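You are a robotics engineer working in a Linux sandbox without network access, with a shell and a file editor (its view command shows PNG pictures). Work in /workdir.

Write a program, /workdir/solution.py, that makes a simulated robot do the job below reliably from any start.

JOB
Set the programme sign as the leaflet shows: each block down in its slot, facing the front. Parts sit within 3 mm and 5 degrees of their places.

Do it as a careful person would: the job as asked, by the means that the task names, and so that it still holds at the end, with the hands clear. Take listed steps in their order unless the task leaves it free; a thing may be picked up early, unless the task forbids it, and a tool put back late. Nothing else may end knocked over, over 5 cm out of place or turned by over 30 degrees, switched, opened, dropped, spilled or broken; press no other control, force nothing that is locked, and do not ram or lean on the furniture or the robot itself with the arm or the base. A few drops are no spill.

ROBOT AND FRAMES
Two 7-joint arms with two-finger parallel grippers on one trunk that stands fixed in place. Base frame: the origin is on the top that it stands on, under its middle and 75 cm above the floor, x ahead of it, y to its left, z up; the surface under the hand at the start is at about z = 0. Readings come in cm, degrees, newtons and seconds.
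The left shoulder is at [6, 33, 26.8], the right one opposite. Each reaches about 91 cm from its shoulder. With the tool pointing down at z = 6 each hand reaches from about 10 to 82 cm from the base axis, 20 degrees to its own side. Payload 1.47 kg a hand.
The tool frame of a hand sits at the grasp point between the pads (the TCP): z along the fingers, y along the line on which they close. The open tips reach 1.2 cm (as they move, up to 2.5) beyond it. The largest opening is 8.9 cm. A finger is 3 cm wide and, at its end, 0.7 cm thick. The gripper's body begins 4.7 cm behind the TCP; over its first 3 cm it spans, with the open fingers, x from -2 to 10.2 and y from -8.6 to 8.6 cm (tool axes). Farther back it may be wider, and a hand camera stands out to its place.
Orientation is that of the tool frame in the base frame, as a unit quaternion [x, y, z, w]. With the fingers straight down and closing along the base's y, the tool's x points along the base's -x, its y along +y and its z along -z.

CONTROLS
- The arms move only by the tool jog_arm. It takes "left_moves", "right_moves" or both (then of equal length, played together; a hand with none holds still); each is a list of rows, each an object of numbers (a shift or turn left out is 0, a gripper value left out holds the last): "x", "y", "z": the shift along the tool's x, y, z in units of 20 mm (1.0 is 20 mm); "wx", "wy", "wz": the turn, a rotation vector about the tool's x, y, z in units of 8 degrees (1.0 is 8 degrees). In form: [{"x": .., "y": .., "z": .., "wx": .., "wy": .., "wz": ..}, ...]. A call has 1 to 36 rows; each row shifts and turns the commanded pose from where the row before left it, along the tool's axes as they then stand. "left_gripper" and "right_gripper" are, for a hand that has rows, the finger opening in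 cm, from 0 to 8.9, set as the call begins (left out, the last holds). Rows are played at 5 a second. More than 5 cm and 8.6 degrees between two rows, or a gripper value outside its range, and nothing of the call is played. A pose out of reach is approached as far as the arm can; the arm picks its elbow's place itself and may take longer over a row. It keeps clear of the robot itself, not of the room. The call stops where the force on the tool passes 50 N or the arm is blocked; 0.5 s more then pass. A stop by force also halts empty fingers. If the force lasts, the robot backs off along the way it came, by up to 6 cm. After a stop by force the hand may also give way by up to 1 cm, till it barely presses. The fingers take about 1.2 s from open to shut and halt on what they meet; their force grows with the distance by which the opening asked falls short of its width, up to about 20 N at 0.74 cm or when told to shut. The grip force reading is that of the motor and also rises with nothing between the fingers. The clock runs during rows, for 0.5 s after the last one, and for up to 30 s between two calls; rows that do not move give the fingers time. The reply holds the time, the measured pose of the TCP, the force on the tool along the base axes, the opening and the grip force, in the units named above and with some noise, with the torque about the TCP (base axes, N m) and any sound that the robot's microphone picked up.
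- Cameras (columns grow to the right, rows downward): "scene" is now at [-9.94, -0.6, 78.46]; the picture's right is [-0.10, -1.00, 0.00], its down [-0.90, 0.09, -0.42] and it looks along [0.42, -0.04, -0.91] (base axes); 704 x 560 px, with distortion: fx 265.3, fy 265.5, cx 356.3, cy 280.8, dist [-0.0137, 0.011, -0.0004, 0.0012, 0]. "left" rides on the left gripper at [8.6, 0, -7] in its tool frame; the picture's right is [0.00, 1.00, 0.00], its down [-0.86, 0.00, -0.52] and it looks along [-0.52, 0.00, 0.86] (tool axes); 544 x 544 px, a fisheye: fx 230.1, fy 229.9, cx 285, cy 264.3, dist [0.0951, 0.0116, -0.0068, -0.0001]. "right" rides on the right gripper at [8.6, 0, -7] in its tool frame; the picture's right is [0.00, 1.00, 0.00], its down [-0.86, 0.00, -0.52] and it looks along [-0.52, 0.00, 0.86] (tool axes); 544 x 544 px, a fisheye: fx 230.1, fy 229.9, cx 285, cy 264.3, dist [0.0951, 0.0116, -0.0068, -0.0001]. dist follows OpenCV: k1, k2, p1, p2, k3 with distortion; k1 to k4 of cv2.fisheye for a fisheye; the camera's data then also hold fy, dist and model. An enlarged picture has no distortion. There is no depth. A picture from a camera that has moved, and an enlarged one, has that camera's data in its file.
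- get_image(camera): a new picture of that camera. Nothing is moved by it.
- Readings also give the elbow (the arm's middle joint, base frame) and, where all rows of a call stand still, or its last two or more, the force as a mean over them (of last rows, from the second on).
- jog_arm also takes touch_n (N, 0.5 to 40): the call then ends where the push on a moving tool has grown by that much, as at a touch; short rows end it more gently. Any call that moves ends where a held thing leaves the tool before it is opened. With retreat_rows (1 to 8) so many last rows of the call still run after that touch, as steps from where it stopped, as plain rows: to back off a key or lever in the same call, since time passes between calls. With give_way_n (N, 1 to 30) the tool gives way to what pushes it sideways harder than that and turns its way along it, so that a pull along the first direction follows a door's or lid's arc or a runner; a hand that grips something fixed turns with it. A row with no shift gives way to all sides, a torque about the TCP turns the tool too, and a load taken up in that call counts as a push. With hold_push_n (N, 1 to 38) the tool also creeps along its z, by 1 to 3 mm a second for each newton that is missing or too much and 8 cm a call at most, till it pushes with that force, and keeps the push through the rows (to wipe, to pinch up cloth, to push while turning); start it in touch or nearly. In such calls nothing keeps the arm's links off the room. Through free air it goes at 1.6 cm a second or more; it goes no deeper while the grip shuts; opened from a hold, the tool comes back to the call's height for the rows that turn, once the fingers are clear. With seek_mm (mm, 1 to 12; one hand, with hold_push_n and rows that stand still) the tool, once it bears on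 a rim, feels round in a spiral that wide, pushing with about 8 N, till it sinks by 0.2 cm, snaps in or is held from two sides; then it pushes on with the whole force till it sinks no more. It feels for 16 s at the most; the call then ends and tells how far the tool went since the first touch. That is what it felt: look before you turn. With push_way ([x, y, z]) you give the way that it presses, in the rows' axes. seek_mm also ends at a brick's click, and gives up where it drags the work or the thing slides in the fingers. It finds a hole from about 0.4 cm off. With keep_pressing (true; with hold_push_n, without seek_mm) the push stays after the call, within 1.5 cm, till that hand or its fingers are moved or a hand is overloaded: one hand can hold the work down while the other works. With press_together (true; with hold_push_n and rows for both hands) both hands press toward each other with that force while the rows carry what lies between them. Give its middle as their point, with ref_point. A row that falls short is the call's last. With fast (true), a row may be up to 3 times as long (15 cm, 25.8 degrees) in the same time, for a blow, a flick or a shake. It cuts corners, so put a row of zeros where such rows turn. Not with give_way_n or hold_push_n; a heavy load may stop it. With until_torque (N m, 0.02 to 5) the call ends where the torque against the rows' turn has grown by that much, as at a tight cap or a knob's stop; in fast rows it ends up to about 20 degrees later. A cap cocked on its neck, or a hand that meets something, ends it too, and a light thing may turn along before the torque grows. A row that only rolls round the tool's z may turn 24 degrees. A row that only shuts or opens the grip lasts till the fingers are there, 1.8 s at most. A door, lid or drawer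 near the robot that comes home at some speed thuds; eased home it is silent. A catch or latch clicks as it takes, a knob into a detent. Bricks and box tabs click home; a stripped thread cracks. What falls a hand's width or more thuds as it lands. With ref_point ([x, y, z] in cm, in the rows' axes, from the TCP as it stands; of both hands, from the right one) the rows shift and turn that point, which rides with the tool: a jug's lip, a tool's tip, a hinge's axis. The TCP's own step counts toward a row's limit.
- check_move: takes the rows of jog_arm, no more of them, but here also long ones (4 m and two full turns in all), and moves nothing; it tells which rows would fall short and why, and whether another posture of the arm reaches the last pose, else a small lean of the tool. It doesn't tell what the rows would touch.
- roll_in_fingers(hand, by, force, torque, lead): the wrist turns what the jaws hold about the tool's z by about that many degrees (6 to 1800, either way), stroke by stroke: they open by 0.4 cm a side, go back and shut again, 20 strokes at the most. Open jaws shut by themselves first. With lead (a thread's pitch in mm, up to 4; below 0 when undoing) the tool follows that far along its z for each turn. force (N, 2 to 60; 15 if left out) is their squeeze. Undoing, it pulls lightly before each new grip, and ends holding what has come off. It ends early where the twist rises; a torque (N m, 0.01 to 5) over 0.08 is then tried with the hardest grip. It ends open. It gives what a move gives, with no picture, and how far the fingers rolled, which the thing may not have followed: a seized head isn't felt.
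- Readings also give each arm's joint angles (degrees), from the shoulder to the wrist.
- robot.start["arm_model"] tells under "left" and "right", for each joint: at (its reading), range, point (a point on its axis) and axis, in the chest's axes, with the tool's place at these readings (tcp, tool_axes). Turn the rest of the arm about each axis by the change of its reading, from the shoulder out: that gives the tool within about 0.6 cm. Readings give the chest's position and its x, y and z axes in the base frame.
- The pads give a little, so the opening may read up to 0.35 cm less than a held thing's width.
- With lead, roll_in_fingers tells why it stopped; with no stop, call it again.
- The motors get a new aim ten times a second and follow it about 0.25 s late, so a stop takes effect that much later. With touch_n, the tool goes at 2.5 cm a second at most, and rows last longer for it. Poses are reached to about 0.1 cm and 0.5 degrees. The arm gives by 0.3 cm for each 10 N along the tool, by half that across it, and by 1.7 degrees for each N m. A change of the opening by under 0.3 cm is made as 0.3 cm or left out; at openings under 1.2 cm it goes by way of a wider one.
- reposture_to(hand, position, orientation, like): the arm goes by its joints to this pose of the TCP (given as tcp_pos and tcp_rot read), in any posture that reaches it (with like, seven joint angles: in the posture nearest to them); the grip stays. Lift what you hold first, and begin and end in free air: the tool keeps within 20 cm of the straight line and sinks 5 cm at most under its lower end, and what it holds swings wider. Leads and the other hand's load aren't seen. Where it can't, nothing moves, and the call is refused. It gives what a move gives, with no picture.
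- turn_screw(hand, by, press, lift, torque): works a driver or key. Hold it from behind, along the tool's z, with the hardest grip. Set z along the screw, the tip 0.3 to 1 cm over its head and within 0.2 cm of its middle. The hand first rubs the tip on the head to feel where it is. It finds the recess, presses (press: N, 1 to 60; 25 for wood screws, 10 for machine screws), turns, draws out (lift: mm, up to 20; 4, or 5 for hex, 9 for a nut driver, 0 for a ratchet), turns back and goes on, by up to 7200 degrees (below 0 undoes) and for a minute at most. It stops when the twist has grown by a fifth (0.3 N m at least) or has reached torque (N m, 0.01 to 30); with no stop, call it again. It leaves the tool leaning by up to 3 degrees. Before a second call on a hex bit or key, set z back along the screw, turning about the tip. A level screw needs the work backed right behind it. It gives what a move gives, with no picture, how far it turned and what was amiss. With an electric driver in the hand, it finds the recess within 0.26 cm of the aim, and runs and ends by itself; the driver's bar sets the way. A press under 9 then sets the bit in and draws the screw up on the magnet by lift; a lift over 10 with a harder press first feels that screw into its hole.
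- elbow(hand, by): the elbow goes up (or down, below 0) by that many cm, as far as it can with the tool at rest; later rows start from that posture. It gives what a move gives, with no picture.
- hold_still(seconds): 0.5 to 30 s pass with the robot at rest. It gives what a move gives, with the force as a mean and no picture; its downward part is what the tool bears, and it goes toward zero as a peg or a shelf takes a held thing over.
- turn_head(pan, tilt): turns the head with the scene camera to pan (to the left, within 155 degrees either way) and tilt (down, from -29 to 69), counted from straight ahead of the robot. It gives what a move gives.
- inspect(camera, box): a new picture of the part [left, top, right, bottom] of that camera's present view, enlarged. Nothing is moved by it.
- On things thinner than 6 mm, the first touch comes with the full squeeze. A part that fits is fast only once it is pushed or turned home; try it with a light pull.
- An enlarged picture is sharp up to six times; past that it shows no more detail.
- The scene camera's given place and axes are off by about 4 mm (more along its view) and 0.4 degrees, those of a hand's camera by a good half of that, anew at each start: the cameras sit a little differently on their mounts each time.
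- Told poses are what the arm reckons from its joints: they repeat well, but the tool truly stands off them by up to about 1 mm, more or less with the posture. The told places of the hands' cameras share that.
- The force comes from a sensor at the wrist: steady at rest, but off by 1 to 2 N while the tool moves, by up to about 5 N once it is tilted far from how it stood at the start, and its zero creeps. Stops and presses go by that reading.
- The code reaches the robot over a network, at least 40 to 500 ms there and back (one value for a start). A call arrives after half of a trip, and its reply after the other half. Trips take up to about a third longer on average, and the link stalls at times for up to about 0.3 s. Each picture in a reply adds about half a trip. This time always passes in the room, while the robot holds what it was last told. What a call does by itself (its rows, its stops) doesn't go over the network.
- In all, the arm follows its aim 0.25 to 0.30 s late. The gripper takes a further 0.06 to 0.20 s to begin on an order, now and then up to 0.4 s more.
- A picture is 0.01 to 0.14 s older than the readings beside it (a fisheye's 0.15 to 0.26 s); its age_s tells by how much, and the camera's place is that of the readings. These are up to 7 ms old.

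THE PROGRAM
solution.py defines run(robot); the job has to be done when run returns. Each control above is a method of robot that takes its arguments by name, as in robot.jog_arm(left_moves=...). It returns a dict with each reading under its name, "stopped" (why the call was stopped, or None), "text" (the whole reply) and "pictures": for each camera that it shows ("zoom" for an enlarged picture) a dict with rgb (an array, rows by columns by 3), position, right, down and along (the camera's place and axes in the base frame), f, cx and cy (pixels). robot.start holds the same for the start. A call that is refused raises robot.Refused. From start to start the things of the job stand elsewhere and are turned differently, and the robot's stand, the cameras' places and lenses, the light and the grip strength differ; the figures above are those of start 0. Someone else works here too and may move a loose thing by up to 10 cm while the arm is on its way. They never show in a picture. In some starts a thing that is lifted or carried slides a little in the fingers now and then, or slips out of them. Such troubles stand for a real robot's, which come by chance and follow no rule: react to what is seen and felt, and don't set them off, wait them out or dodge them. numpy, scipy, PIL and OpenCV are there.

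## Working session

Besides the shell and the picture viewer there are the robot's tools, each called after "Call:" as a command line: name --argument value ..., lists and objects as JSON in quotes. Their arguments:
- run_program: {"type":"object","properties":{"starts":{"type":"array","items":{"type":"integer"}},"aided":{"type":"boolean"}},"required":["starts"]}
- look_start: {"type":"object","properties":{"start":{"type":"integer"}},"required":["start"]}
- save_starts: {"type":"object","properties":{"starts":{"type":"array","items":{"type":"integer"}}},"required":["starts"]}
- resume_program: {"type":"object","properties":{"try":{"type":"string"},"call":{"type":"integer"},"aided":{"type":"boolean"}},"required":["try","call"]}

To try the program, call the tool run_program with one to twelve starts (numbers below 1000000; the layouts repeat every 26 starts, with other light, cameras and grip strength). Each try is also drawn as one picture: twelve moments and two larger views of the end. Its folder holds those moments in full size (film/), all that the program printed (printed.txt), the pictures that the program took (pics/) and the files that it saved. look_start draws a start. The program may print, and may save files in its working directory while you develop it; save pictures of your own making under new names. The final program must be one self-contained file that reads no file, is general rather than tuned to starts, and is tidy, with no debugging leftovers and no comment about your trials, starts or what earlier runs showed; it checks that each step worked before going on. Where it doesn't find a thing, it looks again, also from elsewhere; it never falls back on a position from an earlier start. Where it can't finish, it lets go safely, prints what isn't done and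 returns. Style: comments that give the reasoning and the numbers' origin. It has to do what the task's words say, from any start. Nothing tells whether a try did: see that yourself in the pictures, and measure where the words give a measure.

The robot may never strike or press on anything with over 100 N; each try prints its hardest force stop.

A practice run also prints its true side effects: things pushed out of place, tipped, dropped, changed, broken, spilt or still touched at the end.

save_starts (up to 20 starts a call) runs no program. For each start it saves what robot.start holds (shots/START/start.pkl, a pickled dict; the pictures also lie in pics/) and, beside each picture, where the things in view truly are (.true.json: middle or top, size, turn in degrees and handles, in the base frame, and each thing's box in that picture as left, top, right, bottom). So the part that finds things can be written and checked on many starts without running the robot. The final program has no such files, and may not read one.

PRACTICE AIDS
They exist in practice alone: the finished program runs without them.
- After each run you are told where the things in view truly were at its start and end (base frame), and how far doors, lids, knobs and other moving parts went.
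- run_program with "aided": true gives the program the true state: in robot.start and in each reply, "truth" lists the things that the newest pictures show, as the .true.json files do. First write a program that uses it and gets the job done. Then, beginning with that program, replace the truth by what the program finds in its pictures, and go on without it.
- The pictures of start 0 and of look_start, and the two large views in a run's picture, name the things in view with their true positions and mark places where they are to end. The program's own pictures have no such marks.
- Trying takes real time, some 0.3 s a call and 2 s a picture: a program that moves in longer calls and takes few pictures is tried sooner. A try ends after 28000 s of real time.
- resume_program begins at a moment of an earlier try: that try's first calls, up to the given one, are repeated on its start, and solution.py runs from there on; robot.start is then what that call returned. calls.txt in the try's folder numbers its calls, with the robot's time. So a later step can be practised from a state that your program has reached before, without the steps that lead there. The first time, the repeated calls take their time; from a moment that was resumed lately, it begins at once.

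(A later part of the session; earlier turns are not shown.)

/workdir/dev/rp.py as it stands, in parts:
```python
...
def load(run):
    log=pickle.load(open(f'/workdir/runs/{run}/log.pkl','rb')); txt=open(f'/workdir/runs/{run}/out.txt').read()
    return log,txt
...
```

```bash
cd /workdir && cat src/c_things.py && cat dev/lib.py dev/rp.py dev/sum.py
```

```text
# ---------------------------------------------------------------- the things

def search_stand(view, filled=(), screens=()):
    """Two rough poses, half a turn apart, where the outline covers most of the stand's colours."""
    def colour(rgb):
        return is_brown(rgb) | is_blue(rgb) if filled else is_brown(rgb)

    def best(yaws, centre, radius, step):
        shapes = [stand_boxes(turn(z=yaw) @ shift(z=-centre[2]), filled) for yaw in yaws]
        results = match_outlines(view, colour, shapes, centre, radius, step, screens)
        return max(((gain, yaw, place) for yaw, (place, gain, _) in zip(yaws, results)), key=lambda r: r[0])

    grid = level_grid((30, 0, 4), 45, 0.5)
    patches = blobs(colour(view.colours(grid)) & view.sees(grid, screens), grid, 30)[:3]
    if not patches:
        raise Surprise('the stand is not in view')
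    _, yaw, centre = max((best(range(0, 360, 6), patch.mean(0), 10, 0.5) for patch in patches), key=lambda r: r[0])
    ways = [best(yaw + flip + np.arange(-8, 9), centre, 4, 0.2) for flip in (0, 180)]
    return [shift(*place[:2]) @ turn(z=yaw) for _, yaw, place in ways]


def fit_stand(view, guesses, filled=(), screens=()):
    """The best fit from those guesses, and the share of edges found."""
    def own_screens(pose):
        return [*screens, *stand_boxes(raised(pose, -0.17), filled, 0.3)]

    return max((fit_edges([view], stand_edges, guess, (1, 1, 0.3, 0.5, 0.5, 3), own_screens,
                          (0.8, 0.5, 0.35, 0.25, 0.2)) for guess in guesses), key=lambda fit: fit[1])


def solve_mount(views, stands):
    """How a hand camera sits on its mount, from the stand as it was seen from several sides.

    With the right correction all views show one and the same stand, level on the table.
    """
    marks = np.array([slot_pose((step, column))[:3, 3] for step in (0, 1) for column in (1, 8)])
    seen = [apply(inv(view.pose) @ stand, marks) for view, stand in zip(views, stands)]

    def placed(x):
        return level(stands[0]) @ shift(x[6], x[7]) @ turn(z=x[8])

    def misses(x):
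        apart = [apply(view.pose @ nudge(x[:6]), own) - apply(placed(x), marks) for view, own in zip(views, seen)]
        return np.r_[np.ravel(apart), 0.2 * x[:6]]  # 0.07 cm of noise against 0.35 cm or degrees of play

    result = least_squares(misses, np.zeros(9))
    return nudge(result.x[:6]), placed(result.x), abs(result.fun[:-6]).max()


def find_leaflet(view):
    """The leaflet's pose (origin amid its lower edge), from the two brown bars with blue above them."""
    grid = level_grid((50, 0, 10), 45, 0.25)
    bars = []
    for patch in blobs(is_brown(view.colours(grid)) & view.sees(grid), grid, 25):
        middle = patch.mean(0)
        way = np.linalg.svd(patch - middle, full_matrices=False)[2][0]
        way *= -np.sign(np.cross(middle - view.eye, way)[2])    # from left to right
        along, beyond = (patch - middle) @ way, np.cross(UP, way)
        above = middle + np.linspace(-15, 15, 60)[:, None, None] * way + np.arange(2, 6)[:, None] * beyond
        if np.ptp(along) > 30 and np.ptp(patch @ beyond) < 5 and is_blue(view.colours(above)).mean() > 0.25:
            bars.append([middle + along.min() * way, middle + along.max() * way])
    if len(bars) != len(BARS):
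        raise Surprise('the leaflet is not in view')
    ends = np.concatenate(sorted(bars, key=lambda bar: norm(np.mean(bar, 0) - view.eye)))
    model = [(side * BAR, 0, height) for height in BARS for side in (-1, 1)]

    def placed(x):
        return shift(x[0], x[1]) @ turn(z=x[2]) @ turn(x=-x[3])

    guess = [*ends[:2, :2].mean(0), heading(ends[1] - ends[0]), 30]
    return placed(least_squares(lambda x: (view.cast_on(apply(placed(x), model), 10) - ends).ravel(), guess).x)


def sheet_grid(pose, half_width, half_height, step):
    """Points on the pose's x-z plane, in rows from the top down."""
    xs, zs = (step * np.arange(-int(half / step), int(half / step) + 1) for half in (half_width, half_height))
    return apply(pose, lattice(xs, 0, zs[::-1]).swapaxes(0, 1))


def trace_glyph(view, grid):
    """The white mark on a blue ground, scaled to one height; None if there is none."""
    rgb = view.colours(grid)
    red = cv2.GaussianBlur(rgb[..., 0], (0, 0), 1)      # red parts white from blue best
    ground = np.percentile(red, 25)
    _, labels = cv2.connectedComponents((red > (ground + np.percentile(red, 99)) / 2).astype(np.uint8))
    rim = np.r_[labels[0], labels[-1], labels[:, 0], labels[:, -1], 0]
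    mark = ~np.isin(labels, rim)                        # what reaches the rim is not the glyph
    if mark.mean() < 0.01 or red[mark].mean() < 1.5 * ground + 5:
        return None
    rows, columns = np.nonzero(mark)
    ink = np.clip((red - ground) / (red[mark].mean() - ground), 0, 1) * cv2.dilate(np.uint8(mark), np.ones((7, 7)))
    middle = np.array([columns.min() + columns.max(), rows.min() + rows.max()]) / 2
    scale = 32 / (np.ptp(rows) + 1)
    image = cv2.warpAffine(np.float32(ink), np.c_[scale * np.eye(2), 23.5 - scale * middle], (48, 48))
    return cv2.GaussianBlur(image, (0, 0), 1.0)


MATCH = 0.95    # a glyph correlates with its tile by 0.97 or more, look-alikes (5 and S) by 0.91


def likeness(glyph, tile):
    return cv2.matchTemplate(np.pad(glyph, 2), tile, cv2.TM_CCOEFF_NORMED).max()


def read_leaflet(view, pose):
    """The glyph wanted in each slot that is not to stay empty."""
    tiles = {}
    for step, column in itertools.product(range(len(STEPS)), range(COLUMNS)):
        middle = shift((column - (COLUMNS - 1) / 2) * TILE_PITCH, 0, BARS[step] + TILE_RISE)
        grid = sheet_grid(pose @ middle, 1.8, 2.5, 0.06)
        if is_blue(view.colours(grid)).mean() > 0.3:
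            tiles[step, column] = trace_glyph(view, grid)
            if tiles[step, column] is None or not view.sees(grid).all():
                raise Surprise('a tile of the leaflet cannot be read')
    return tiles


RESTING = (0.5, 0.5, 0.02, 0.3, 0.3, 8)     # slack of a block whose height and lean are known


class Block:
    """A block outside the stand. Its front and top are known only once a glyph has been read."""

    def __init__(self, pose, pocketed, quality):
        self.pose, self.pocketed, self.quality = pose, pocketed, quality
        self.slots = set()      # those whose tile it matches
        self.marked = False     # a glyph was seen on it, wanted or not
        self.examined = False   # a hand camera has been round it

    def screens(self, pose):
        return [pocket_box(pose)] if self.pocketed else []

    def upright(self):
        return self.pose[2, 2] > 0.98

    def read(self, views, tiles):
        """Compares the faces in view with the tiles, and turns the pose to face as the glyph does."""
        best = MATCH
        flips = [self.pose @ flip for flip in (np.eye(4), turn(z=180), turn(x=180), turn(y=180))]
        for view, pose in itertools.product(views, flips[:2] if self.pocketed else flips):
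            grid = sheet_grid(pose @ shift(0, -BLOCK[1], 0.55), 1.25, 1.65, 0.04)   # glyphs sit high
            if unit(view.eye - pose[:3, 3]) @ pose[:3, 1] > -0.2 or view.sees(grid).mean() < 0.9:
                continue
            glyph = trace_glyph(view, grid)
            if glyph is not None:
                self.marked = True
                scores = {slot: likeness(glyph, tile) for slot, tile in tiles.items()}
                if max(scores.values()) > best:
                    best = max(scores.values())
                    self.pose, self.slots = pose, {slot for slot in scores if scores[slot] > best - 0.025}


def blue_patches(view, centre, radius, screens):
    """Patches of blue on a level plane, each at least half as large as a block's top."""
    grid = level_grid(centre, radius, 0.15)
    mask = binary_fill_holes(is_blue(view.colours(grid)))
    mask[mask] = view.sees(view.cast_on(grid[mask], 0), screens)
    return blobs(cv2.morphologyEx(np.uint8(mask), cv2.MORPH_OPEN, np.ones((3, 3))), grid, 1.5)


def blue_near(view, point, screens):
    """The middle of the blue patch next to the point, if there is one."""
    middles = [patch.mean(0) for patch in blue_patches(view, point, 6, screens)]
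    return min(middles, key=lambda middle: norm(middle - point), default=None)


def best_block(views, guesses, slack, screens):
    """Fits the edges from each guess (a pose, and whether it is in a pocket) and keeps the best."""
    blocks = []
    for pose, pocketed in guesses:
        block = Block(pose, pocketed, 0.0)
        block.pose, block.quality = fit_edges(views, block_edges, pose, slack,
                                              lambda pose: [*screens, *block.screens(pose)])
        blocks.append(block)
    return max(blocks, key=lambda block: block.quality)


def block_from_one_view(view, point, screens):
    """The block that shows at that point, taken to rest flat on one of its faces."""
    foot = view.cast_on(point, 3.5) * (1, 1, 0)
    before = view.colours(level_grid(foot + 1.5 * unit((view.eye - foot) * (1, 1, 0)) + UP, 1.5, 0.25))
    on_tray = is_wood(before).sum() > 0.7 * (~is_block(before)).sum()
    ground = BOARD if on_tray else 0.0
    whole, above_rim = Box(np.eye(4), BLOCK), Box.spanning(np.eye(4), (*-BLOCK[:2], DEPTH - BLOCK[2]), BLOCK)
    rests = [(rest, whole, height) for rest, height in zip((turn(y=90), turn(x=90), np.eye(4)), BLOCK)]
    if on_tray:
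        rests.append((np.eye(4), above_rim, BLOCK[2]))
    guesses = []
    for rest, part, height in rests:
        turns = [turn(z=yaw) @ rest for yaw in range(0, 180, 10)]
        results = match_outlines(view, is_block, [[Box(t @ part.pose, part.half)] for t in turns],
                                 view.cast_on(point, ground + height), 1.5, 0.08, screens)
        guesses += [(gain, shift(*place) @ t, part is above_rim) for t, (place, gain, _) in zip(turns, results)]
    guesses.sort(key=lambda guess: -guess[0])
    return best_block([view], [guess[1:] for guess in guesses[:5]], RESTING, screens)


def crossing(eyes, points):
    """The point nearest to all the lines of sight."""
    squashes = [np.eye(3) - np.outer(way, way) for way in unit(np.subtract(points, eyes))]
    return np.linalg.lstsq(sum(squashes), sum(s @ eye for s, eye in zip(squashes, eyes)), rcond=None)[0]


def block_from_views(views, near, screens, seats):
    """The block near that point, in whatever pose, from two or more views. `seats` are likely poses."""
    eyes = [view.eye for view in views]
    centre = crossing(eyes, [blue_near(view, near, screens) for view in views])
    # Flat on each face, and leaning: the top's direction in steps of 20 degrees, rolled about it.
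    turns = [turn(z=yaw) @ rest for rest in (np.eye(4), turn(x=90), turn(y=90)) for yaw in range(0, 180, 10)]
    turns += [turn(z=yaw) @ turn(x=lean) @ turn(z=roll) for lean in (15, 35, 55, 75)
              for yaw in np.arange(0, 360, 20 / np.sin(np.radians(lean + 10))) for roll in range(0, 180, 30)]
    shapes = [[Box(t, BLOCK)] for t in turns]
    results = list(zip(*[match_outlines(view, is_block, shapes, centre, 1.2, 0.12, screens) for view in views]))
    order = np.argsort([-sum(gain for _, gain, _ in result) for result in results])
    guesses = [(shift(*crossing(eyes, [place for place, _, _ in results[i]])) @ turns[i], False) for i in order[:6]]
    guesses += [(seat, True) for seat in seats if norm(seat[:3, 3] - centre) < 2.5]
    return best_block(views, guesses, (0.5, 0.5, 0.5, 10, 10, 10), screens)



def block_in_hand(view, tool, held):
    """Where a block that was `held` so in the tool's frame is now.

    The camera looks between the pads, along the block's faces. So it sees three corners of their
    outline as lines across the gap, which is enough for a shift and a turn between the pads.
    """
    eye = apply(inv(tool), view.eye) * (1, 0, 1)
    bearings = np.radians(np.arange(0, 90, 0.1))
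    rays = np.column_stack([-np.sin(bearings), 0 * bearings, np.cos(bearings)])
    points = apply(tool, eye + 10 * rays + lattice(0, np.linspace(-0.36, 0.36, 18), 0)[:, None])
    lanes = view.colours(points).reshape(3, 6, -1, 3).mean(1) + 8
    slope = norm(gaussian_filter1d(lanes, 2, axis=1, order=1), axis=2) / lanes.mean(2)
    # The hand's mirror image in the top has edges too, but none that crosses all three lanes.
    line = gaussian_filter1d(np.minimum(slope.min(0) / 0.02, 1) * view.pixels(points[9])[2], 4)
    blue = np.cumsum(is_blue(lanes[1])) / 200
    outline = CORNERS[CORNERS[:, 1] > 0] * (BLOCK - ROUNDING / 2)
    slides = lattice(np.arange(-1, 1.01, 0.04), 0, np.arange(-0.8, 2.01, 0.04)).reshape(-1, 3)
    fits = []
    for by in range(-20, 21):
        turned = shift(z=1.2) @ turn(y=by) @ shift(z=-1.2) @ held   # about the middle of the pads
        way = apply(turned, outline) + slides[:, None] - eye
        at = np.searchsorted(bearings[:-1], np.arctan2(-way[..., 0], way[..., 2]))
        first, last, nearest = at.min(1), at.max(1), at[:, norm(way[0], axis=1).argmin()]
        moved = np.hypot(norm(slides * (1.5, 1, 1), axis=1), by / 10)
        same = moved < 0.3      # within the noise of this measure
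        score = line[first] + line[last] + line[nearest] + blue[last] - blue[first] - 0.15 * moved + 0.3 * same
        best = score.argmax()
        fits.append((score[best], held if same[best] else shift(*slides[best]) @ turned))
    return max(fits, key=lambda fit: fit[0])[1]
import sys,glob,pickle,time
src=''.join(open(f).read() for f in sorted(glob.glob('/workdir/src/[a-y]_*.py')))
exec(compile(src,'solution','exec'))
np.set_printoptions(precision=2,suppress=True,linewidth=170)
def tpose(t): return shift(*t['centre'])@turn(z=t['yaw'])
def rpose(r,h): return frame(r[h+'_tcp_pos'],Rotation.from_quat(r[h+'_tcp_rot']).as_matrix())
def load11(s):
    log=pickle.load(open(f'/workdir/runs/011_start{s}/log.pkl','rb'))
    st=log[0][1]; cast={k:colour_cast(p['rgb']) for k,p in st['pictures'].items()}
    out=[]; r0=st; cam='scene'
    for t,r in log[1:]:
        if 'left_tcp_pos' in r: r0=r
        for k,p in r['pictures'].items():
            if k!='zoom': cam=k
            sc=hand_screens(rpose(r0,cam),r0[cam+"_grip_width"]) if cam!='scene' else ()
            v=View(p,cast[cam],screens=sc); v.cam=cam; v.zoom=k=='zoom'; v.r=r0; v.cast=cast[cam]
            out.append(v)
    truth=[r['truth'] for t,r in log if r.get('truth')][0]
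    return out,truth
def draw(view,boxes,im=None,col=(0,255,0),k=1):
    if im is None: im=cv2.resize(np.clip(view.rgb[:,:,::-1]*1.3,0,255).astype(np.uint8),None,fx=k,fy=k,interpolation=cv2.INTER_CUBIC)
    for b in boxes:
        c=b.corners()
        for i in range(8):
            for j in (1,2,4):
                if not i&j:
                    P=c[i]+np.linspace(0,1,9)[:,None]*(c[i|j]-c[i]); u,v,ok=view.pixels(P)
                    if ok.sum()>1: cv2.polylines(im,[np.int32(((np.c_[u,v][ok]+.5)*k-.5)*16)],False,col,1,cv2.LINE_AA,4)
    return im
def mont(ims,cols,name='/workdir/dev/a.png'):
    ims=[i if i.ndim==3 else cv2.cvtColor(i,cv2.COLOR_GRAY2BGR) for i in ims]
    H=max(i.shape[0] for i in ims);W=max(i.shape[1] for i in ims)
    ims=[np.pad(i,((0,H-i.shape[0]),(0,W-i.shape[1]),(0,0))) for i in ims]
    while len(ims)%cols: ims.append(np.zeros_like(ims[0]))
    cv2.imwrite(name,np.vstack([np.hstack(ims[i:i+cols]) for i in range(0,len(ims),cols)]))
S11=(3,7,15,16,18,23,35,46)
NAMES={(0,c):ch for c,ch in enumerate('TEA  11:00') if ch!=' '}; NAMES.update({(1,c):ch for c,ch in enumerate('TALKS 9:30') if ch!=' '})
def nm(b): return ''.join(sorted({NAMES[s] for s in b.slots})) or ('?' if b.marked else '_')
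from lib import *
import re
def load(run):
    log=pickle.load(open(f'/workdir/runs/{run}/log.pkl','rb')); txt=open(f'/workdir/runs/{run}/out.txt').read()
    return log,txt
class Fake:
    def __init__(s,log): s.start=log[0][2]
def view_at(log,n,corr={}):
    k,kw,r=log[n]; cam=kw['camera']; st=log[0][2]
    pic=r['pictures']['zoom' if k=='inspect' else cam]
    r0=next(x[2] for x in log[n::-1] if isinstance(x[2],dict) and 'left_tcp_pos' in x[2])
    v=View(pic,colour_cast(st['pictures'][cam]['rgb']),corr.get(cam,np.eye(4)),hand_screens(rpose(r0,cam),r0[cam+'_grip_width']) if cam!='scene' else ())
    v.tool=rpose(r0,cam) if cam!='scene' else None; v.cam=cam
    return v
def corrs(txt):
    c={}
    for h,a,b in re.findall(r'calibrate -> (\w+) \[(.*?)\] \[(.*?)\]',txt):
        c[h]=frame(np.array(a.split(),float),Rotation.from_euler('ZYX',np.array(b.split(),float),degrees=True).as_matrix())
    return c
def pics(log,a=0,b=None): return [n for n in range(a,b or len(log)) if log[n][0] in('get_image','inspect')]
import sys,re,glob
for d in sorted(glob.glob('/workdir/runs/%s_*'%sys.argv[1]),key=lambda d:int(d.split('start')[-1])):
    t=open(d+'/out.txt').read(); L=t.split('\n')
    print(d.split('/')[-1],L[-2][:24],'picks',t.count(' pick ->'),'seek',t.count('SEEK'),'setdown',t.count('set_down'),'chk',t.count(' chk '),'ref',t.count('REFUSED'),'exam',t.count('examine ->'),'views',t.count('view_from'),'extra',t.count(' extra '))
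    last=''
    for l in L:
        m=re.search(r'#(\d+)',l)
        if m and not l.startswith('!!!'): last=m[1]
        if 'SURPRISE' in l or 'Error' in l: print('   @'+last,l[:110])
        elif 'find_held' in l and 'd [0. 0. 0.]' not in l: print('   ',l[:170])
        elif 'left the tool' in l: print('   ',re.sub('; the commanded.*?one','',l.strip())[:130])
        elif 'plan ->' in l and l.endswith('None'): print('   ',l[:110])
```

```bash
cd /workdir && ls runs | tr '\n' ' '; echo; for b in 012 013 014 015; do python3 dev/sum.py $b 2>/dev/null | grep -E "start|left the tool|find_held" | cut -c1-150; done
```

```text
002_start1 004_start1 005_start1 006_start16 006_start18 006_start24 006_start4 007_start1 008_start1 009_start24 010_start24 011_start15 011_start16 011_start18 011_start23 011_start3 011_start35 011_start46 011_start7 012_start1 013_start1 014_start1 014_start18 014_start2 014_start7 015_start1 015_start18 015_start2 015_start21 015_start24 015_start7 
012_start1 repo t 59.0 [46.17, -46. picks 0 seek 0 setdown 0 chk 0 ref 0 exam 0 views 0 extra 0
013_start1 calls 1060 real 778 trut picks 16 seek 0 setdown 4 chk 228 ref 0 exam 1 views 2 extra 12
    #76 t100 find_held -> d [-0.28  0.03  0.1 ] [ 0.2   1.22 -0.05] q0.82 | true letter t block [24.5, 4.9, 10.4] yaw -99.0 tilt 0 exp [24.51  5.03 10
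    #101 t135 find_held -> d [-0.25  0.05  0.18] [ 0.33  1.39 -0.11] q0.79 | true letter e block [24.4, 4.7, 10.4] yaw -100.0 tilt 1 exp [24.47  4.99 
    #127 t172 find_held -> d [-0.16  0.07  0.13] [ 0.26  1.28 -0.1 ] q0.82 | true letter a block [24.6, 5.2, 10.2] yaw -100.0 tilt 1 exp [24.59  5.23 
    #158 t214 find_held -> d [-0.05  0.08  0.2 ] [ 0.25  1.5  -0.12] q0.96 | true number one block [23.5, -0.7, 10.3] yaw -99.0 tilt 0 exp [23.45 -0.7
    #216 t302 find_held -> d [-0.04  0.02  0.18] [ 0.28  1.22 -0.11] q0.93 | true number one block [23.3, -2.3, 10.3] yaw -99.0 tilt 0 exp [23.29 -2.3
    #225 t328 find_held -> d [-0.04  0.04  0.18] [ 0.26  1.13 -0.09] q0.96 | true number one block [23.2, -2.3, 10.0] yaw -99.0 tilt 1 exp [23.19 -2.3
    #288 t448 find_held -> d [-0.06  0.04  0.16] [ 0.21  1.05 -0.09] q0.89 | true number one block [23.2, -2.5, 10.4] yaw -99.0 tilt 0 exp [23.19 -2.5
    #297 t473 find_held -> d [-0.12  0.05  0.15] [ 0.23  1.19 -0.09] q0.93 | true number one block [23.1, -2.6, 10.0] yaw -100.0 tilt 1 exp [23.15 -2.
    #306 t499 find_held -> d [-0.07  0.03  0.2 ] [ 0.23  1.16 -0.09] q0.93 | true number one block [23.4, -0.7, 10.0] yaw -100.0 tilt 1 exp [23.48 -0.
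    #336 t564 find_held -> d [-0.06  0.03  0.18] [ 0.26  1.11 -0.11] q0.93 | true number one block [23.0, -3.7, 10.4] yaw -99.0 tilt 1 exp [23.05 -3.7
    #362 t617 find_held -> d [-0.22  0.05  0.21] [ 0.2  -0.39 -0.08] q0.96 | true colon block [22.4, -6.8, 10.2] yaw -99.0 tilt 1 exp [22.45 -6.75 10.
    #386 t647 find_held -> d [-0.18  0.08  0.34] [ 0.25  1.1  -0.11] q0.89  exp [21.89 -9.88 10.33] [-99.8  -0.2  -0.3]
    #411 t685 find_held -> d [-0.21  0.04  0.14] [ 0.21  1.16 -0.11] q0.96 | true number zero block [21.4, -13.0, 10.4] yaw -99.0 tilt 0 exp [ 21.38 -
    #436 t718 find_held -> d [-0.22  0.03  0.08] [ 0.19  1.54 -0.07] q0.82 | true letter t block [24.4, 5.0, 10.4] yaw -99.0 tilt 0 exp [24.46  5.22 1
    #470 t764 find_held -> d [-0.06  0.03  0.03] [ 0.02 -0.13 -0.04] q0.79 | true letter a block [25.6, 11.4, 13.8] yaw -100.0 tilt 0 exp [25.55 11.39
    #496 t808 find_held -> d [-0.22  0.    0.82] [ 0.29  1.45 -0.09] q0.82 | true letter l block [24.2, 4.9, 13.0] yaw -99.0 tilt 0 exp [24.3   5.12 1
    #505 t826 find_held -> d [-0.21  0.05  0.81] [ 0.29  1.49 -0.09] q0.82 | true letter l block [24.4, 5.1, 13.1] yaw -100.0 tilt 0 exp [24.43  5.33 
    #515 t844 find_held -> d [-0.22  0.04  0.84] [ 0.25  1.61 -0.1 ] q0.79 | true letter l block [24.4, 5.1, 13.1] yaw -99.0 tilt 0 exp [24.46  5.31 1
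    #525 t862 find_held -> d [-0.23  0.05  0.78] [ 0.31  1.42 -0.09] q0.82 | true letter l block [24.4, 5.1, 13.1] yaw -100.0 tilt 0 exp [24.42  5.33 
    #571 t944 find_held -> d [-0.09  0.05  0.22] [ 0.29  1.04 -0.12] q0.93 | true letter l block [24.4, 5.3, 13.8] yaw -100.0 tilt 1 exp [24.37  5.29 
014_start1 calls 752 real 524 truth picks 23 seek 4 setdown 14 chk 2 ref 20 exam 23 views 59 extra 0
    #67 t99 find_held d [0.   0.05 0.  ] [ 0.04  0.01 -0.02] q [0.86 0.86 0.86 0.71 0.86] | true letter t block [24.5, 5.0, 10.3] yaw -99.0 tilt 0 est
    #91 t134 find_held d [0.02 0.05 0.  ] [ 0.04  0.   -0.01] q [0.86 0.79 0.79 0.82 0.79] | true letter e block [24.4, 4.8, 10.2] yaw -99.0 tilt 0 es
    #115 t171 find_held d [-0.01  0.03  0.  ] [ 0.04  0.01 -0.02] q [0.96 0.93 0.89 0.71 0.93] | true letter a block [24.5, 5.1, 10.4] yaw -99.0 tilt 
    #140 t208 find_held d [-0.22  0.04  0.18] [ 0.04  1.6  -0.02] q [0.86 0.89 0.93 0.79 0.89] | true number one block [23.5, -0.8, 10.3] yaw -100.0 t
    #164 t242 find_held d [-0.24  0.05  0.21] [ 0.04  1.69 -0.02] q [0.86 0.93 0.96 0.61 0.89] | true number one block [22.8, -4.0, 10.3] yaw -99.0 ti
    #198 t294 find_held d [-0.17  0.03  0.11] [ 0.02  1.81 -0.01] q [0.75 0.86 0.79 0.79 0.82] | true colon block [22.5, -7.0, 11.1] yaw -99.0 tilt 1 
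    #232 t344 find_held d [-0.19  0.05  0.18] [-0.    1.02  0.  ] q [0.79 0.89 0.89 0.79 0.89] | true colon block [22.9, -3.9, 10.8] yaw -100.0 tilt 0
    #257 t383 find_held d [-0.2   0.04  0.18] [ 0.04  1.55 -0.02] q [0.89 0.96 0.96 0.71 0.96]  est [ 22.02 -10.02  10.82]
    #728 jog  stopped in row 8 (right hand): the held thing left the tool [28.9, -18.47, 13.14] [-0.2, -0.6, 0.7] 0.0 {'heard': 'thud'
014_start2 calls 1060 real 807 trut picks 17 seek 9 setdown 0 chk 35 ref 0 exam 27 views 143 extra 0
    #67 t116 find_held d [-0.09  0.07  0.  ] [ 0.03  0.01 -0.01] q [0.86 0.86 0.86 0.57 0.82] | true letter t block [26.9, 5.2, 10.4] yaw -93.0 tilt 1
    #92 t159 find_held d [-0.32  0.04  0.22] [ 0.01  4.73 -0.01] q [0.86 0.82 0.93 0.64 0.82] | true letter e block [27.0, 5.3, 10.4] yaw -93.0 tilt 0
    #234 t417 find_held d [-0.1   0.08  0.  ] [ 0.01  0.01 -0.01] q [0.79 0.79 0.79 0.71 0.79] | true letter a block [27.0, 5.3, 10.4] yaw -93.0 tilt 
    #258 t455 find_held d [-0.21  0.06  0.13] [ 0.02  1.72 -0.01] q [0.89 1.   1.   0.68 1.  ] | true number one block [26.6, -0.6, 10.3] yaw -92.0 ti
    #282 t494 find_held d [-0.07  0.07  0.  ] [ 0.02  0.01 -0.01] q [0.96 1.   1.   0.64 1.  ] | true number one block [26.4, -3.6, 10.2] yaw -92.0 ti
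    #307 t538 find_held d [-0.08  0.1   0.  ] [ 0.02  0.01 -0.01] q [0.86 0.86 0.86 0.75 0.86] | true colon block [26.6, -6.8, 10.3] yaw -93.0 tilt 1 
    #331 t577 find_held d [-0.03  0.08  0.  ] [ 0.03  0.01 -0.01] q [0.93 0.96 0.96 0.68 0.96]  est [26.33 -9.76 10.35]
    #354 t612 find_held d [-0.1  0.1  0. ] [ 0.01  0.01 -0.01] q [1.   1.   1.   0.71 1.  ] | true number zero block [26.1, -12.9, 10.2] yaw -92.0 til
    #379 t652 find_held d [-0.1   0.04  0.  ] [ 0.01  0.01 -0.01] q [0.79 0.79 0.79 0.64 0.79] | true letter t block [26.9, 5.4, 10.4] yaw -93.0 tilt 
    #403 t694 find_held d [-0.19  0.03  0.28] [ 0.01  1.24 -0.01] q [0.75 0.89 0.89 0.82 0.89] | true letter a block [26.8, 5.6, 13.4] yaw -92.0 tilt 
    #426 t732 find_held d [-0.29  0.05  0.53] [ 0.01  1.03 -0.01] q [0.71 0.79 0.86 0.89 0.79] | true letter l block [27.0, 5.4, 13.4] yaw -92.0 tilt 
    #567 t988 find_held d [-0.25  0.07  0.  ] [ 0.    0.01 -0.01] q [0.86 0.89 0.75 0.64 0.86] | true letter k block [26.9, 5.5, 13.9] yaw -92.0 tilt 
    #592 t1030 find_held d [-0.07  0.04  0.  ] [ 0.01  0.01 -0.01] q [0.79 0.79 0.79 0.61 0.79] | true letter s block [26.8, 2.3, 13.6] yaw -92.0 tilt
    #616 t1070 find_held d [-0.17  0.05  0.13] [ 0.03  1.88 -0.01] q [0.93 1.   1.   0.64 1.  ] | true number nine block [26.2, -3.5, 13.7] yaw -92.0 
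    #641 t1112 find_held d [-0.19  0.05  0.17] [ 0.02  1.45 -0.01] q [0.86 0.96 0.96 0.68 0.96] | true colon block [26.4, -6.8, 13.8] yaw -93.0 tilt 1
    #781 t1367 find_held d [-0.07  0.06  0.  ] [ 0.01  0.01 -0.01] q [0.89 0.93 0.93 0.64 0.89] | true number three block [26.2, -9.7, 13.7] yaw -93.0
    #806 t1411 find_held d [-0.21  0.05  0.55] [ 0.02  1.73 -0.01] q [0.79 0.89 0.89 0.71 0.61]  est [ 26.11 -13.02  13.12]
014_start7 calls 720 real 541 truth picks 15 seek 10 setdown 0 chk 108 ref 5 exam 3 views 11 extra 2
    #82 t126 find_held d [0.01 0.07 0.01] [ 0.02 -0.02 -0.  ] q [1.  1.  1.  0.5 1. ] | true letter e block [21.1, 16.9, 10.3] yaw -89.0 tilt 1 est [2
    #115 t174 find_held d [0.01 0.1  0.01] [-0.01 -0.   -0.  ] q [1.   1.   1.   0.71 0.89] | true letter a block [21.2, 12.7, 10.2] yaw -90.0 tilt 0 
    #148 t224 find_held d [-0.06  0.07  0.  ] [ 0.02  0.01 -0.01] q [0.86 0.82 0.82 0.68 0.82] | true number one block [21.2, 7.9, 10.3] yaw -90.0 til
    #182 t277 find_held d [-0.02  0.06  0.  ] [ 0.02  0.01 -0.01] q [0.86 0.82 0.82 0.68 0.82] | true number one block [21.2, 4.8, 10.3] yaw -90.0 til
    #275 t423 find_held d [0.01 0.02 0.01] [ 0.01 -0.   -0.01] q [1.   0.96 0.96 0.71 0.96] | true colon block [21.1, 1.7, 10.2] yaw -90.0 tilt 0 est 
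    #310 t482 find_held d [-0.12  0.05  0.  ] [ 0.04  0.01 -0.01] q [0.86 0.86 0.86 0.71 0.86] | true number zero block [21.2, -1.3, 10.4] yaw -90.0 t
    #344 t542 find_held d [-0.12  0.1   0.  ] [ 0.03  0.01 -0.01] q [0.82 0.82 0.82 0.68 0.82] | true number zero block [21.2, -4.3, 10.3] yaw -90.0 t
    #393 t628 find_held d [-0.29  0.05  0.29] [ 0.02  5.68 -0.01] q [0.86 0.86 0.93 0.61 0.86] | true letter a block [21.0, 13.8, 10.4] yaw -90.0 tilt
    #430 t690 find_held d [-0.06  0.07  0.  ] [ 0.02  0.01 -0.01] q [0.86 0.86 0.79 0.61 0.82] | true letter l block [20.9, 13.9, 13.6] yaw -90.0 tilt
    #514 t827 find_held d [-0.04  0.04  0.  ] [-0.   -0.   -0.01] q [0.96 0.96 0.96 0.64 1.  ] | true letter k block [21.2, 12.6, 14.0] yaw -89.0 tilt
    #547 t881 find_held d [-0.07  0.06  0.  ] [ 0.02  0.01 -0.01] q [0.86 0.86 0.86 0.54 0.86] | true letter s block [21.1, 10.8, 13.6] yaw -90.0 tilt
    #579 t933 find_held d [0.04 0.04 0.  ] [ 0.02  0.01 -0.01] q [1.   1.   0.96 0.64 1.  ] | true number nine block [21.0, 5.0, 13.7] yaw -90.0 tilt 
    #613 t987 find_held d [-0.16  0.05  0.17] [ 0.02  1.54 -0.01] q [0.86 0.96 0.96 0.57 0.96] | true colon block [21.2, 1.8, 13.7] yaw -89.0 tilt 0 e
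    #647 t1037 find_held d [-0.04  0.07  0.  ] [ 0.03  0.01 -0.01] q [0.96 0.96 0.96 0.68 0.96] | true number three block [21.1, -1.2, 13.7] yaw -90.0
    #681 t1092 find_held d [-0.08  0.04  0.  ] [ 0.03  0.01 -0.01] q [0.86 0.86 0.86 0.71 0.86]  est [21.18 -4.36 13.51]
014_start18 calls 574 real 437 truth picks 17 seek 14 setdown 0 chk 4 ref 5 exam 8 views 21 extra 0
    #92 t130 find_held d [0.02 0.05 0.  ] [ 0.01  0.01 -0.  ] q [0.79 0.79 0.79 0.61 0.79] | true letter t block [28.0, 2.8, 10.2] yaw -151.0 tilt 1 e
    #116 t166 find_held d [-0.04  0.03  0.  ] [ 0.    0.01 -0.  ] q [0.75 0.75 0.75 0.54 0.75] | true letter e block [28.1, 2.9, 10.3] yaw -150.0 tilt
    #140 t198 find_held d [-0.02  0.06  0.  ] [ 0.01  0.01 -0.  ] q [0.79 0.79 0.79 0.68 0.79] | true letter a block [27.9, 3.0, 10.4] yaw -150.0 tilt
    #165 t232 find_held d [-0.1   0.08  0.24] [ 0.01  1.93 -0.  ] q [0.75 0.82 0.86 0.82 0.82] | true number one block [22.7, -0.1, 10.3] yaw -150.0 t
    #189 t265 find_held d [0.2  0.09 2.08] [ 0.    0.36 -0.01] q [0.68 0.68 0.64 0.75 0.68] | true number one block [20.1, -1.6, 10.3] yaw -150.0 tilt
    #213 t297 find_held d [0.02 0.05 0.  ] [0. 0. 0.] q [0.71 0.75 0.71 0.68 0.75] | true colon block [17.5, -3.1, 10.3] yaw -150.0 tilt 0 est [17.61 
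    #238 t332 find_held d [-0.02  0.04 -0.  ] [ 0.01  0.01 -0.01] q [0.68 0.71 0.71 0.68 0.71]  est [14.88 -4.65 10.32]
    #262 t365 find_held d [-0.01  0.07  0.  ] [0.   0.01 0.  ] q [0.89 0.82 0.79 0.93 0.82] | true number zero block [12.1, -6.1, 10.3] yaw -150.0 til
    #286 t396 find_held d [-0.08  0.04  0.  ] [0.01 0.01 0.  ] q [0.82 0.82 0.82 0.71 0.82] | true letter t block [27.9, 2.8, 10.3] yaw -150.0 tilt 0 
    #311 t432 find_held d [-0.01  0.06  0.  ] [ 0.    0.01 -0.  ] q [0.75 0.79 0.79 0.75 0.79] | true letter a block [28.1, 2.9, 13.7] yaw -150.0 tilt
    #335 t466 find_held d [-0.16  0.02  0.45] [-0.    1.59  0.  ] q [0.71 0.82 0.86 0.75 0.82] | true letter l block [27.9, 2.9, 13.4] yaw -151.0 tilt
    #359 t501 find_held d [-0.26  0.04  1.27] [ 0.02  1.26 -0.  ] q [0.64 0.64 0.64 0.71 0.64] | true letter k block [28.0, 3.1, 13.6] yaw -150.0 tilt
    #404 t570 find_held d [-0.02  0.05  0.  ] [ 0.01  0.01 -0.01] q [0.75 0.64 0.64 0.46 0.64] | true letter s block [25.5, 1.4, 13.5] yaw -150.0 tilt
    #429 t620 find_held d [0.13 0.06 0.  ] [ 0.01  0.01 -0.01] q [0.89 0.89 0.86 0.89 0.86] | true number nine block [20.4, -1.3, 13.7] yaw -151.0 til
    #460 t672 find_held d [-0.08  0.08 -0.  ] [ 0.02  0.01 -0.01] q [0.89 0.89 0.93 0.79 0.89] | true colon block [18.6, -2.4, 13.6] yaw -150.0 tilt 0
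    #485 t711 find_held d [-0.02  0.07 -0.  ] [0.   0.01 0.  ] q [0.82 0.79 0.79 0.79 0.82] | true number three block [14.8, -4.6, 13.6] yaw -150.0 ti
    #510 t747 find_held d [-0.42  0.09  0.67] [0.   2.56 0.  ] q [0.57 0.57 0.68 0.64 0.64]  est [11.73 -6.24 12.98]
015_start1 calls 597 real 413 truth picks 18 seek 8 setdown 0 chk 96 ref 0 exam 1 views 2 extra 1
015_start2 calls 467 real 410 truth picks 17 seek 8 setdown 0 chk 0 ref 0 exam 0 views 0 extra 0
015_start7 calls 537 real 426 truth picks 18 seek 7 setdown 1 chk 4 ref 0 exam 3 views 9 extra 0
015_start18 calls 201 real 157 truth picks 2 seek 1 setdown 0 chk 0 ref 0 exam 5 views 16 extra 0
    #105 jog  stopped in row 20 (left hand): the held thing left the tool [27.92, 2.98, 12.45] [-0.2, 0.2, -0.3] 0.0 {}
015_start21 calls 513 real 410 truth picks 18 seek 11 setdown 0 chk 0 ref 0 exam 2 views 6 extra 0
    #300 jog  stopped in row 19 (left hand): the held thing left the tool [34.91, 1.03, 15.82] [0.2, -0.2, 0.4] 0.0 {'heard': 'thud'}
015_start24 calls 594 real 457 truth picks 18 seek 11 setdown 1 chk 15 ref 0 exam 3 views 10 extra 1
```

```bash
cd /workdir/dev && cat v3.py | head -50; cat > q1.py <<'E'
import re,glob,json,numpy as np
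d=[];y=[];q=[]
for f in glob.glob('/workdir/runs/015_*/out.txt'):
    last=None
    for l in open(f):
        m=re.search(r'@\[(.*?)\] \[(.*?)\]([PF]) q([\d.]+)',l)
        if 'plan ->' in l: last=m
        elif 'pick ->' in l:
            a,b=(np.array(x[1].split(),float) for x in (last,m)); d.append(np.linalg.norm(a-b)); y.append(abs((float(last[2].split()[0])-float(m[2].split()[0])+180)%360-180)); q.append(float(m[4]))
print(len(d),np.sort(d)[-8:].round(2),np.sort(y)[-8:].round(1),np.sort(q)[:10])
for s in range(26):
    T=json.load(open(glob.glob(f'/workdir/shots/{s}/pics/*scene.true.json')[0]))
    T=T if isinstance(T,list) else T.get('things',T)
    n=[t['centre'][:2] for t in T if 'block' in t['name'] and t['centre'][0]<14 and abs(t['centre'][1])<10]
    if n: print(s,n)
E
python3 q1.py
```

```text
# offline planning over true layouts
from lib import *
import json
class R:
    class Refused(Exception): pass
def truth(s): return json.load(open(glob.glob(f'/workdir/shots/{s}/**/*scene*.true.json',recursive=True)[0]))
from multiprocessing import Pool
def one(s):
    r=R(); r.start=pickle.load(open(f'/workdir/shots/{s}/start.pkl','rb')); T=truth(s)
    T=T if isinstance(T,list) else T['things']
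    j=Job(r); j.stand=level(tpose([t for t in T if 'stand' in t['name']][0]))
    whole=View(r.start['pictures']['scene'],j.cast)
    try: j.leaflet=find_leaflet(whole)
    except Surprise: j.leaflet=shift(42,0)@turn(z=-90)@turn(x=-30)
    j.spots=j.bare_spots(whole)
    key={'colon':':','number one':'1','number zero':'0','number nine':'9','number three':'3'}
    for t in T:
        if 'block' not in t['name']: continue
        n=t['name'].replace(' block',''); ch=key.get(n,n[-1].upper())
        b=Block(tpose(t),t['centre'][2]>3,1); b.slots={k for k,v in NAMES.items() if v==ch}; b.examined=b.marked=True; j.blocks.append(b); j.note_pocket(b)
    j.approach=lambda a,t:True
    for a in j.arms: a.can_follow=lambda p:True
    out=[]
    for slot in sorted(NAMES):
        c=[b for b in j.blocks if slot in b.slots]
        if c:
            b=j.block_for(slot); t0=time.time(); p=j.plan(b,slot); dt=time.time()-t0
            if p is None: out.append('%s NONE%s'%(NAMES[slot],b.pose[:2,3]))
            else:
                arm,g,w,goal=p; tilt=np.degrees(np.arccos(-g[2,2]))
                if goal is not None or tilt>5: out.append('%s%s %s w%.1f t%.0f%s'%(NAMES[slot],b.pose[:2,3].round().astype(int),arm.name[0],w,tilt,'' if goal is None else ' STAGE z%.1f %.0fs'%(goal[2,3],dt)))
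            j.blocks.remove(b)
        j.filled.add(slot)
    return '%d: '%s+' | '.join(out)
if __name__=='__main__':
    for o in Pool(4).map(one,range(26)): print(o)
91 [0.25 0.25 0.26 0.26 0.27 0.28 0.29 0.35] [1.2 1.2 1.4 1.4 1.5 1.9 1.9 2.1] [0.81 0.85 0.85 0.85 0.89 0.89 0.89 0.93 0.93 0.93]
```

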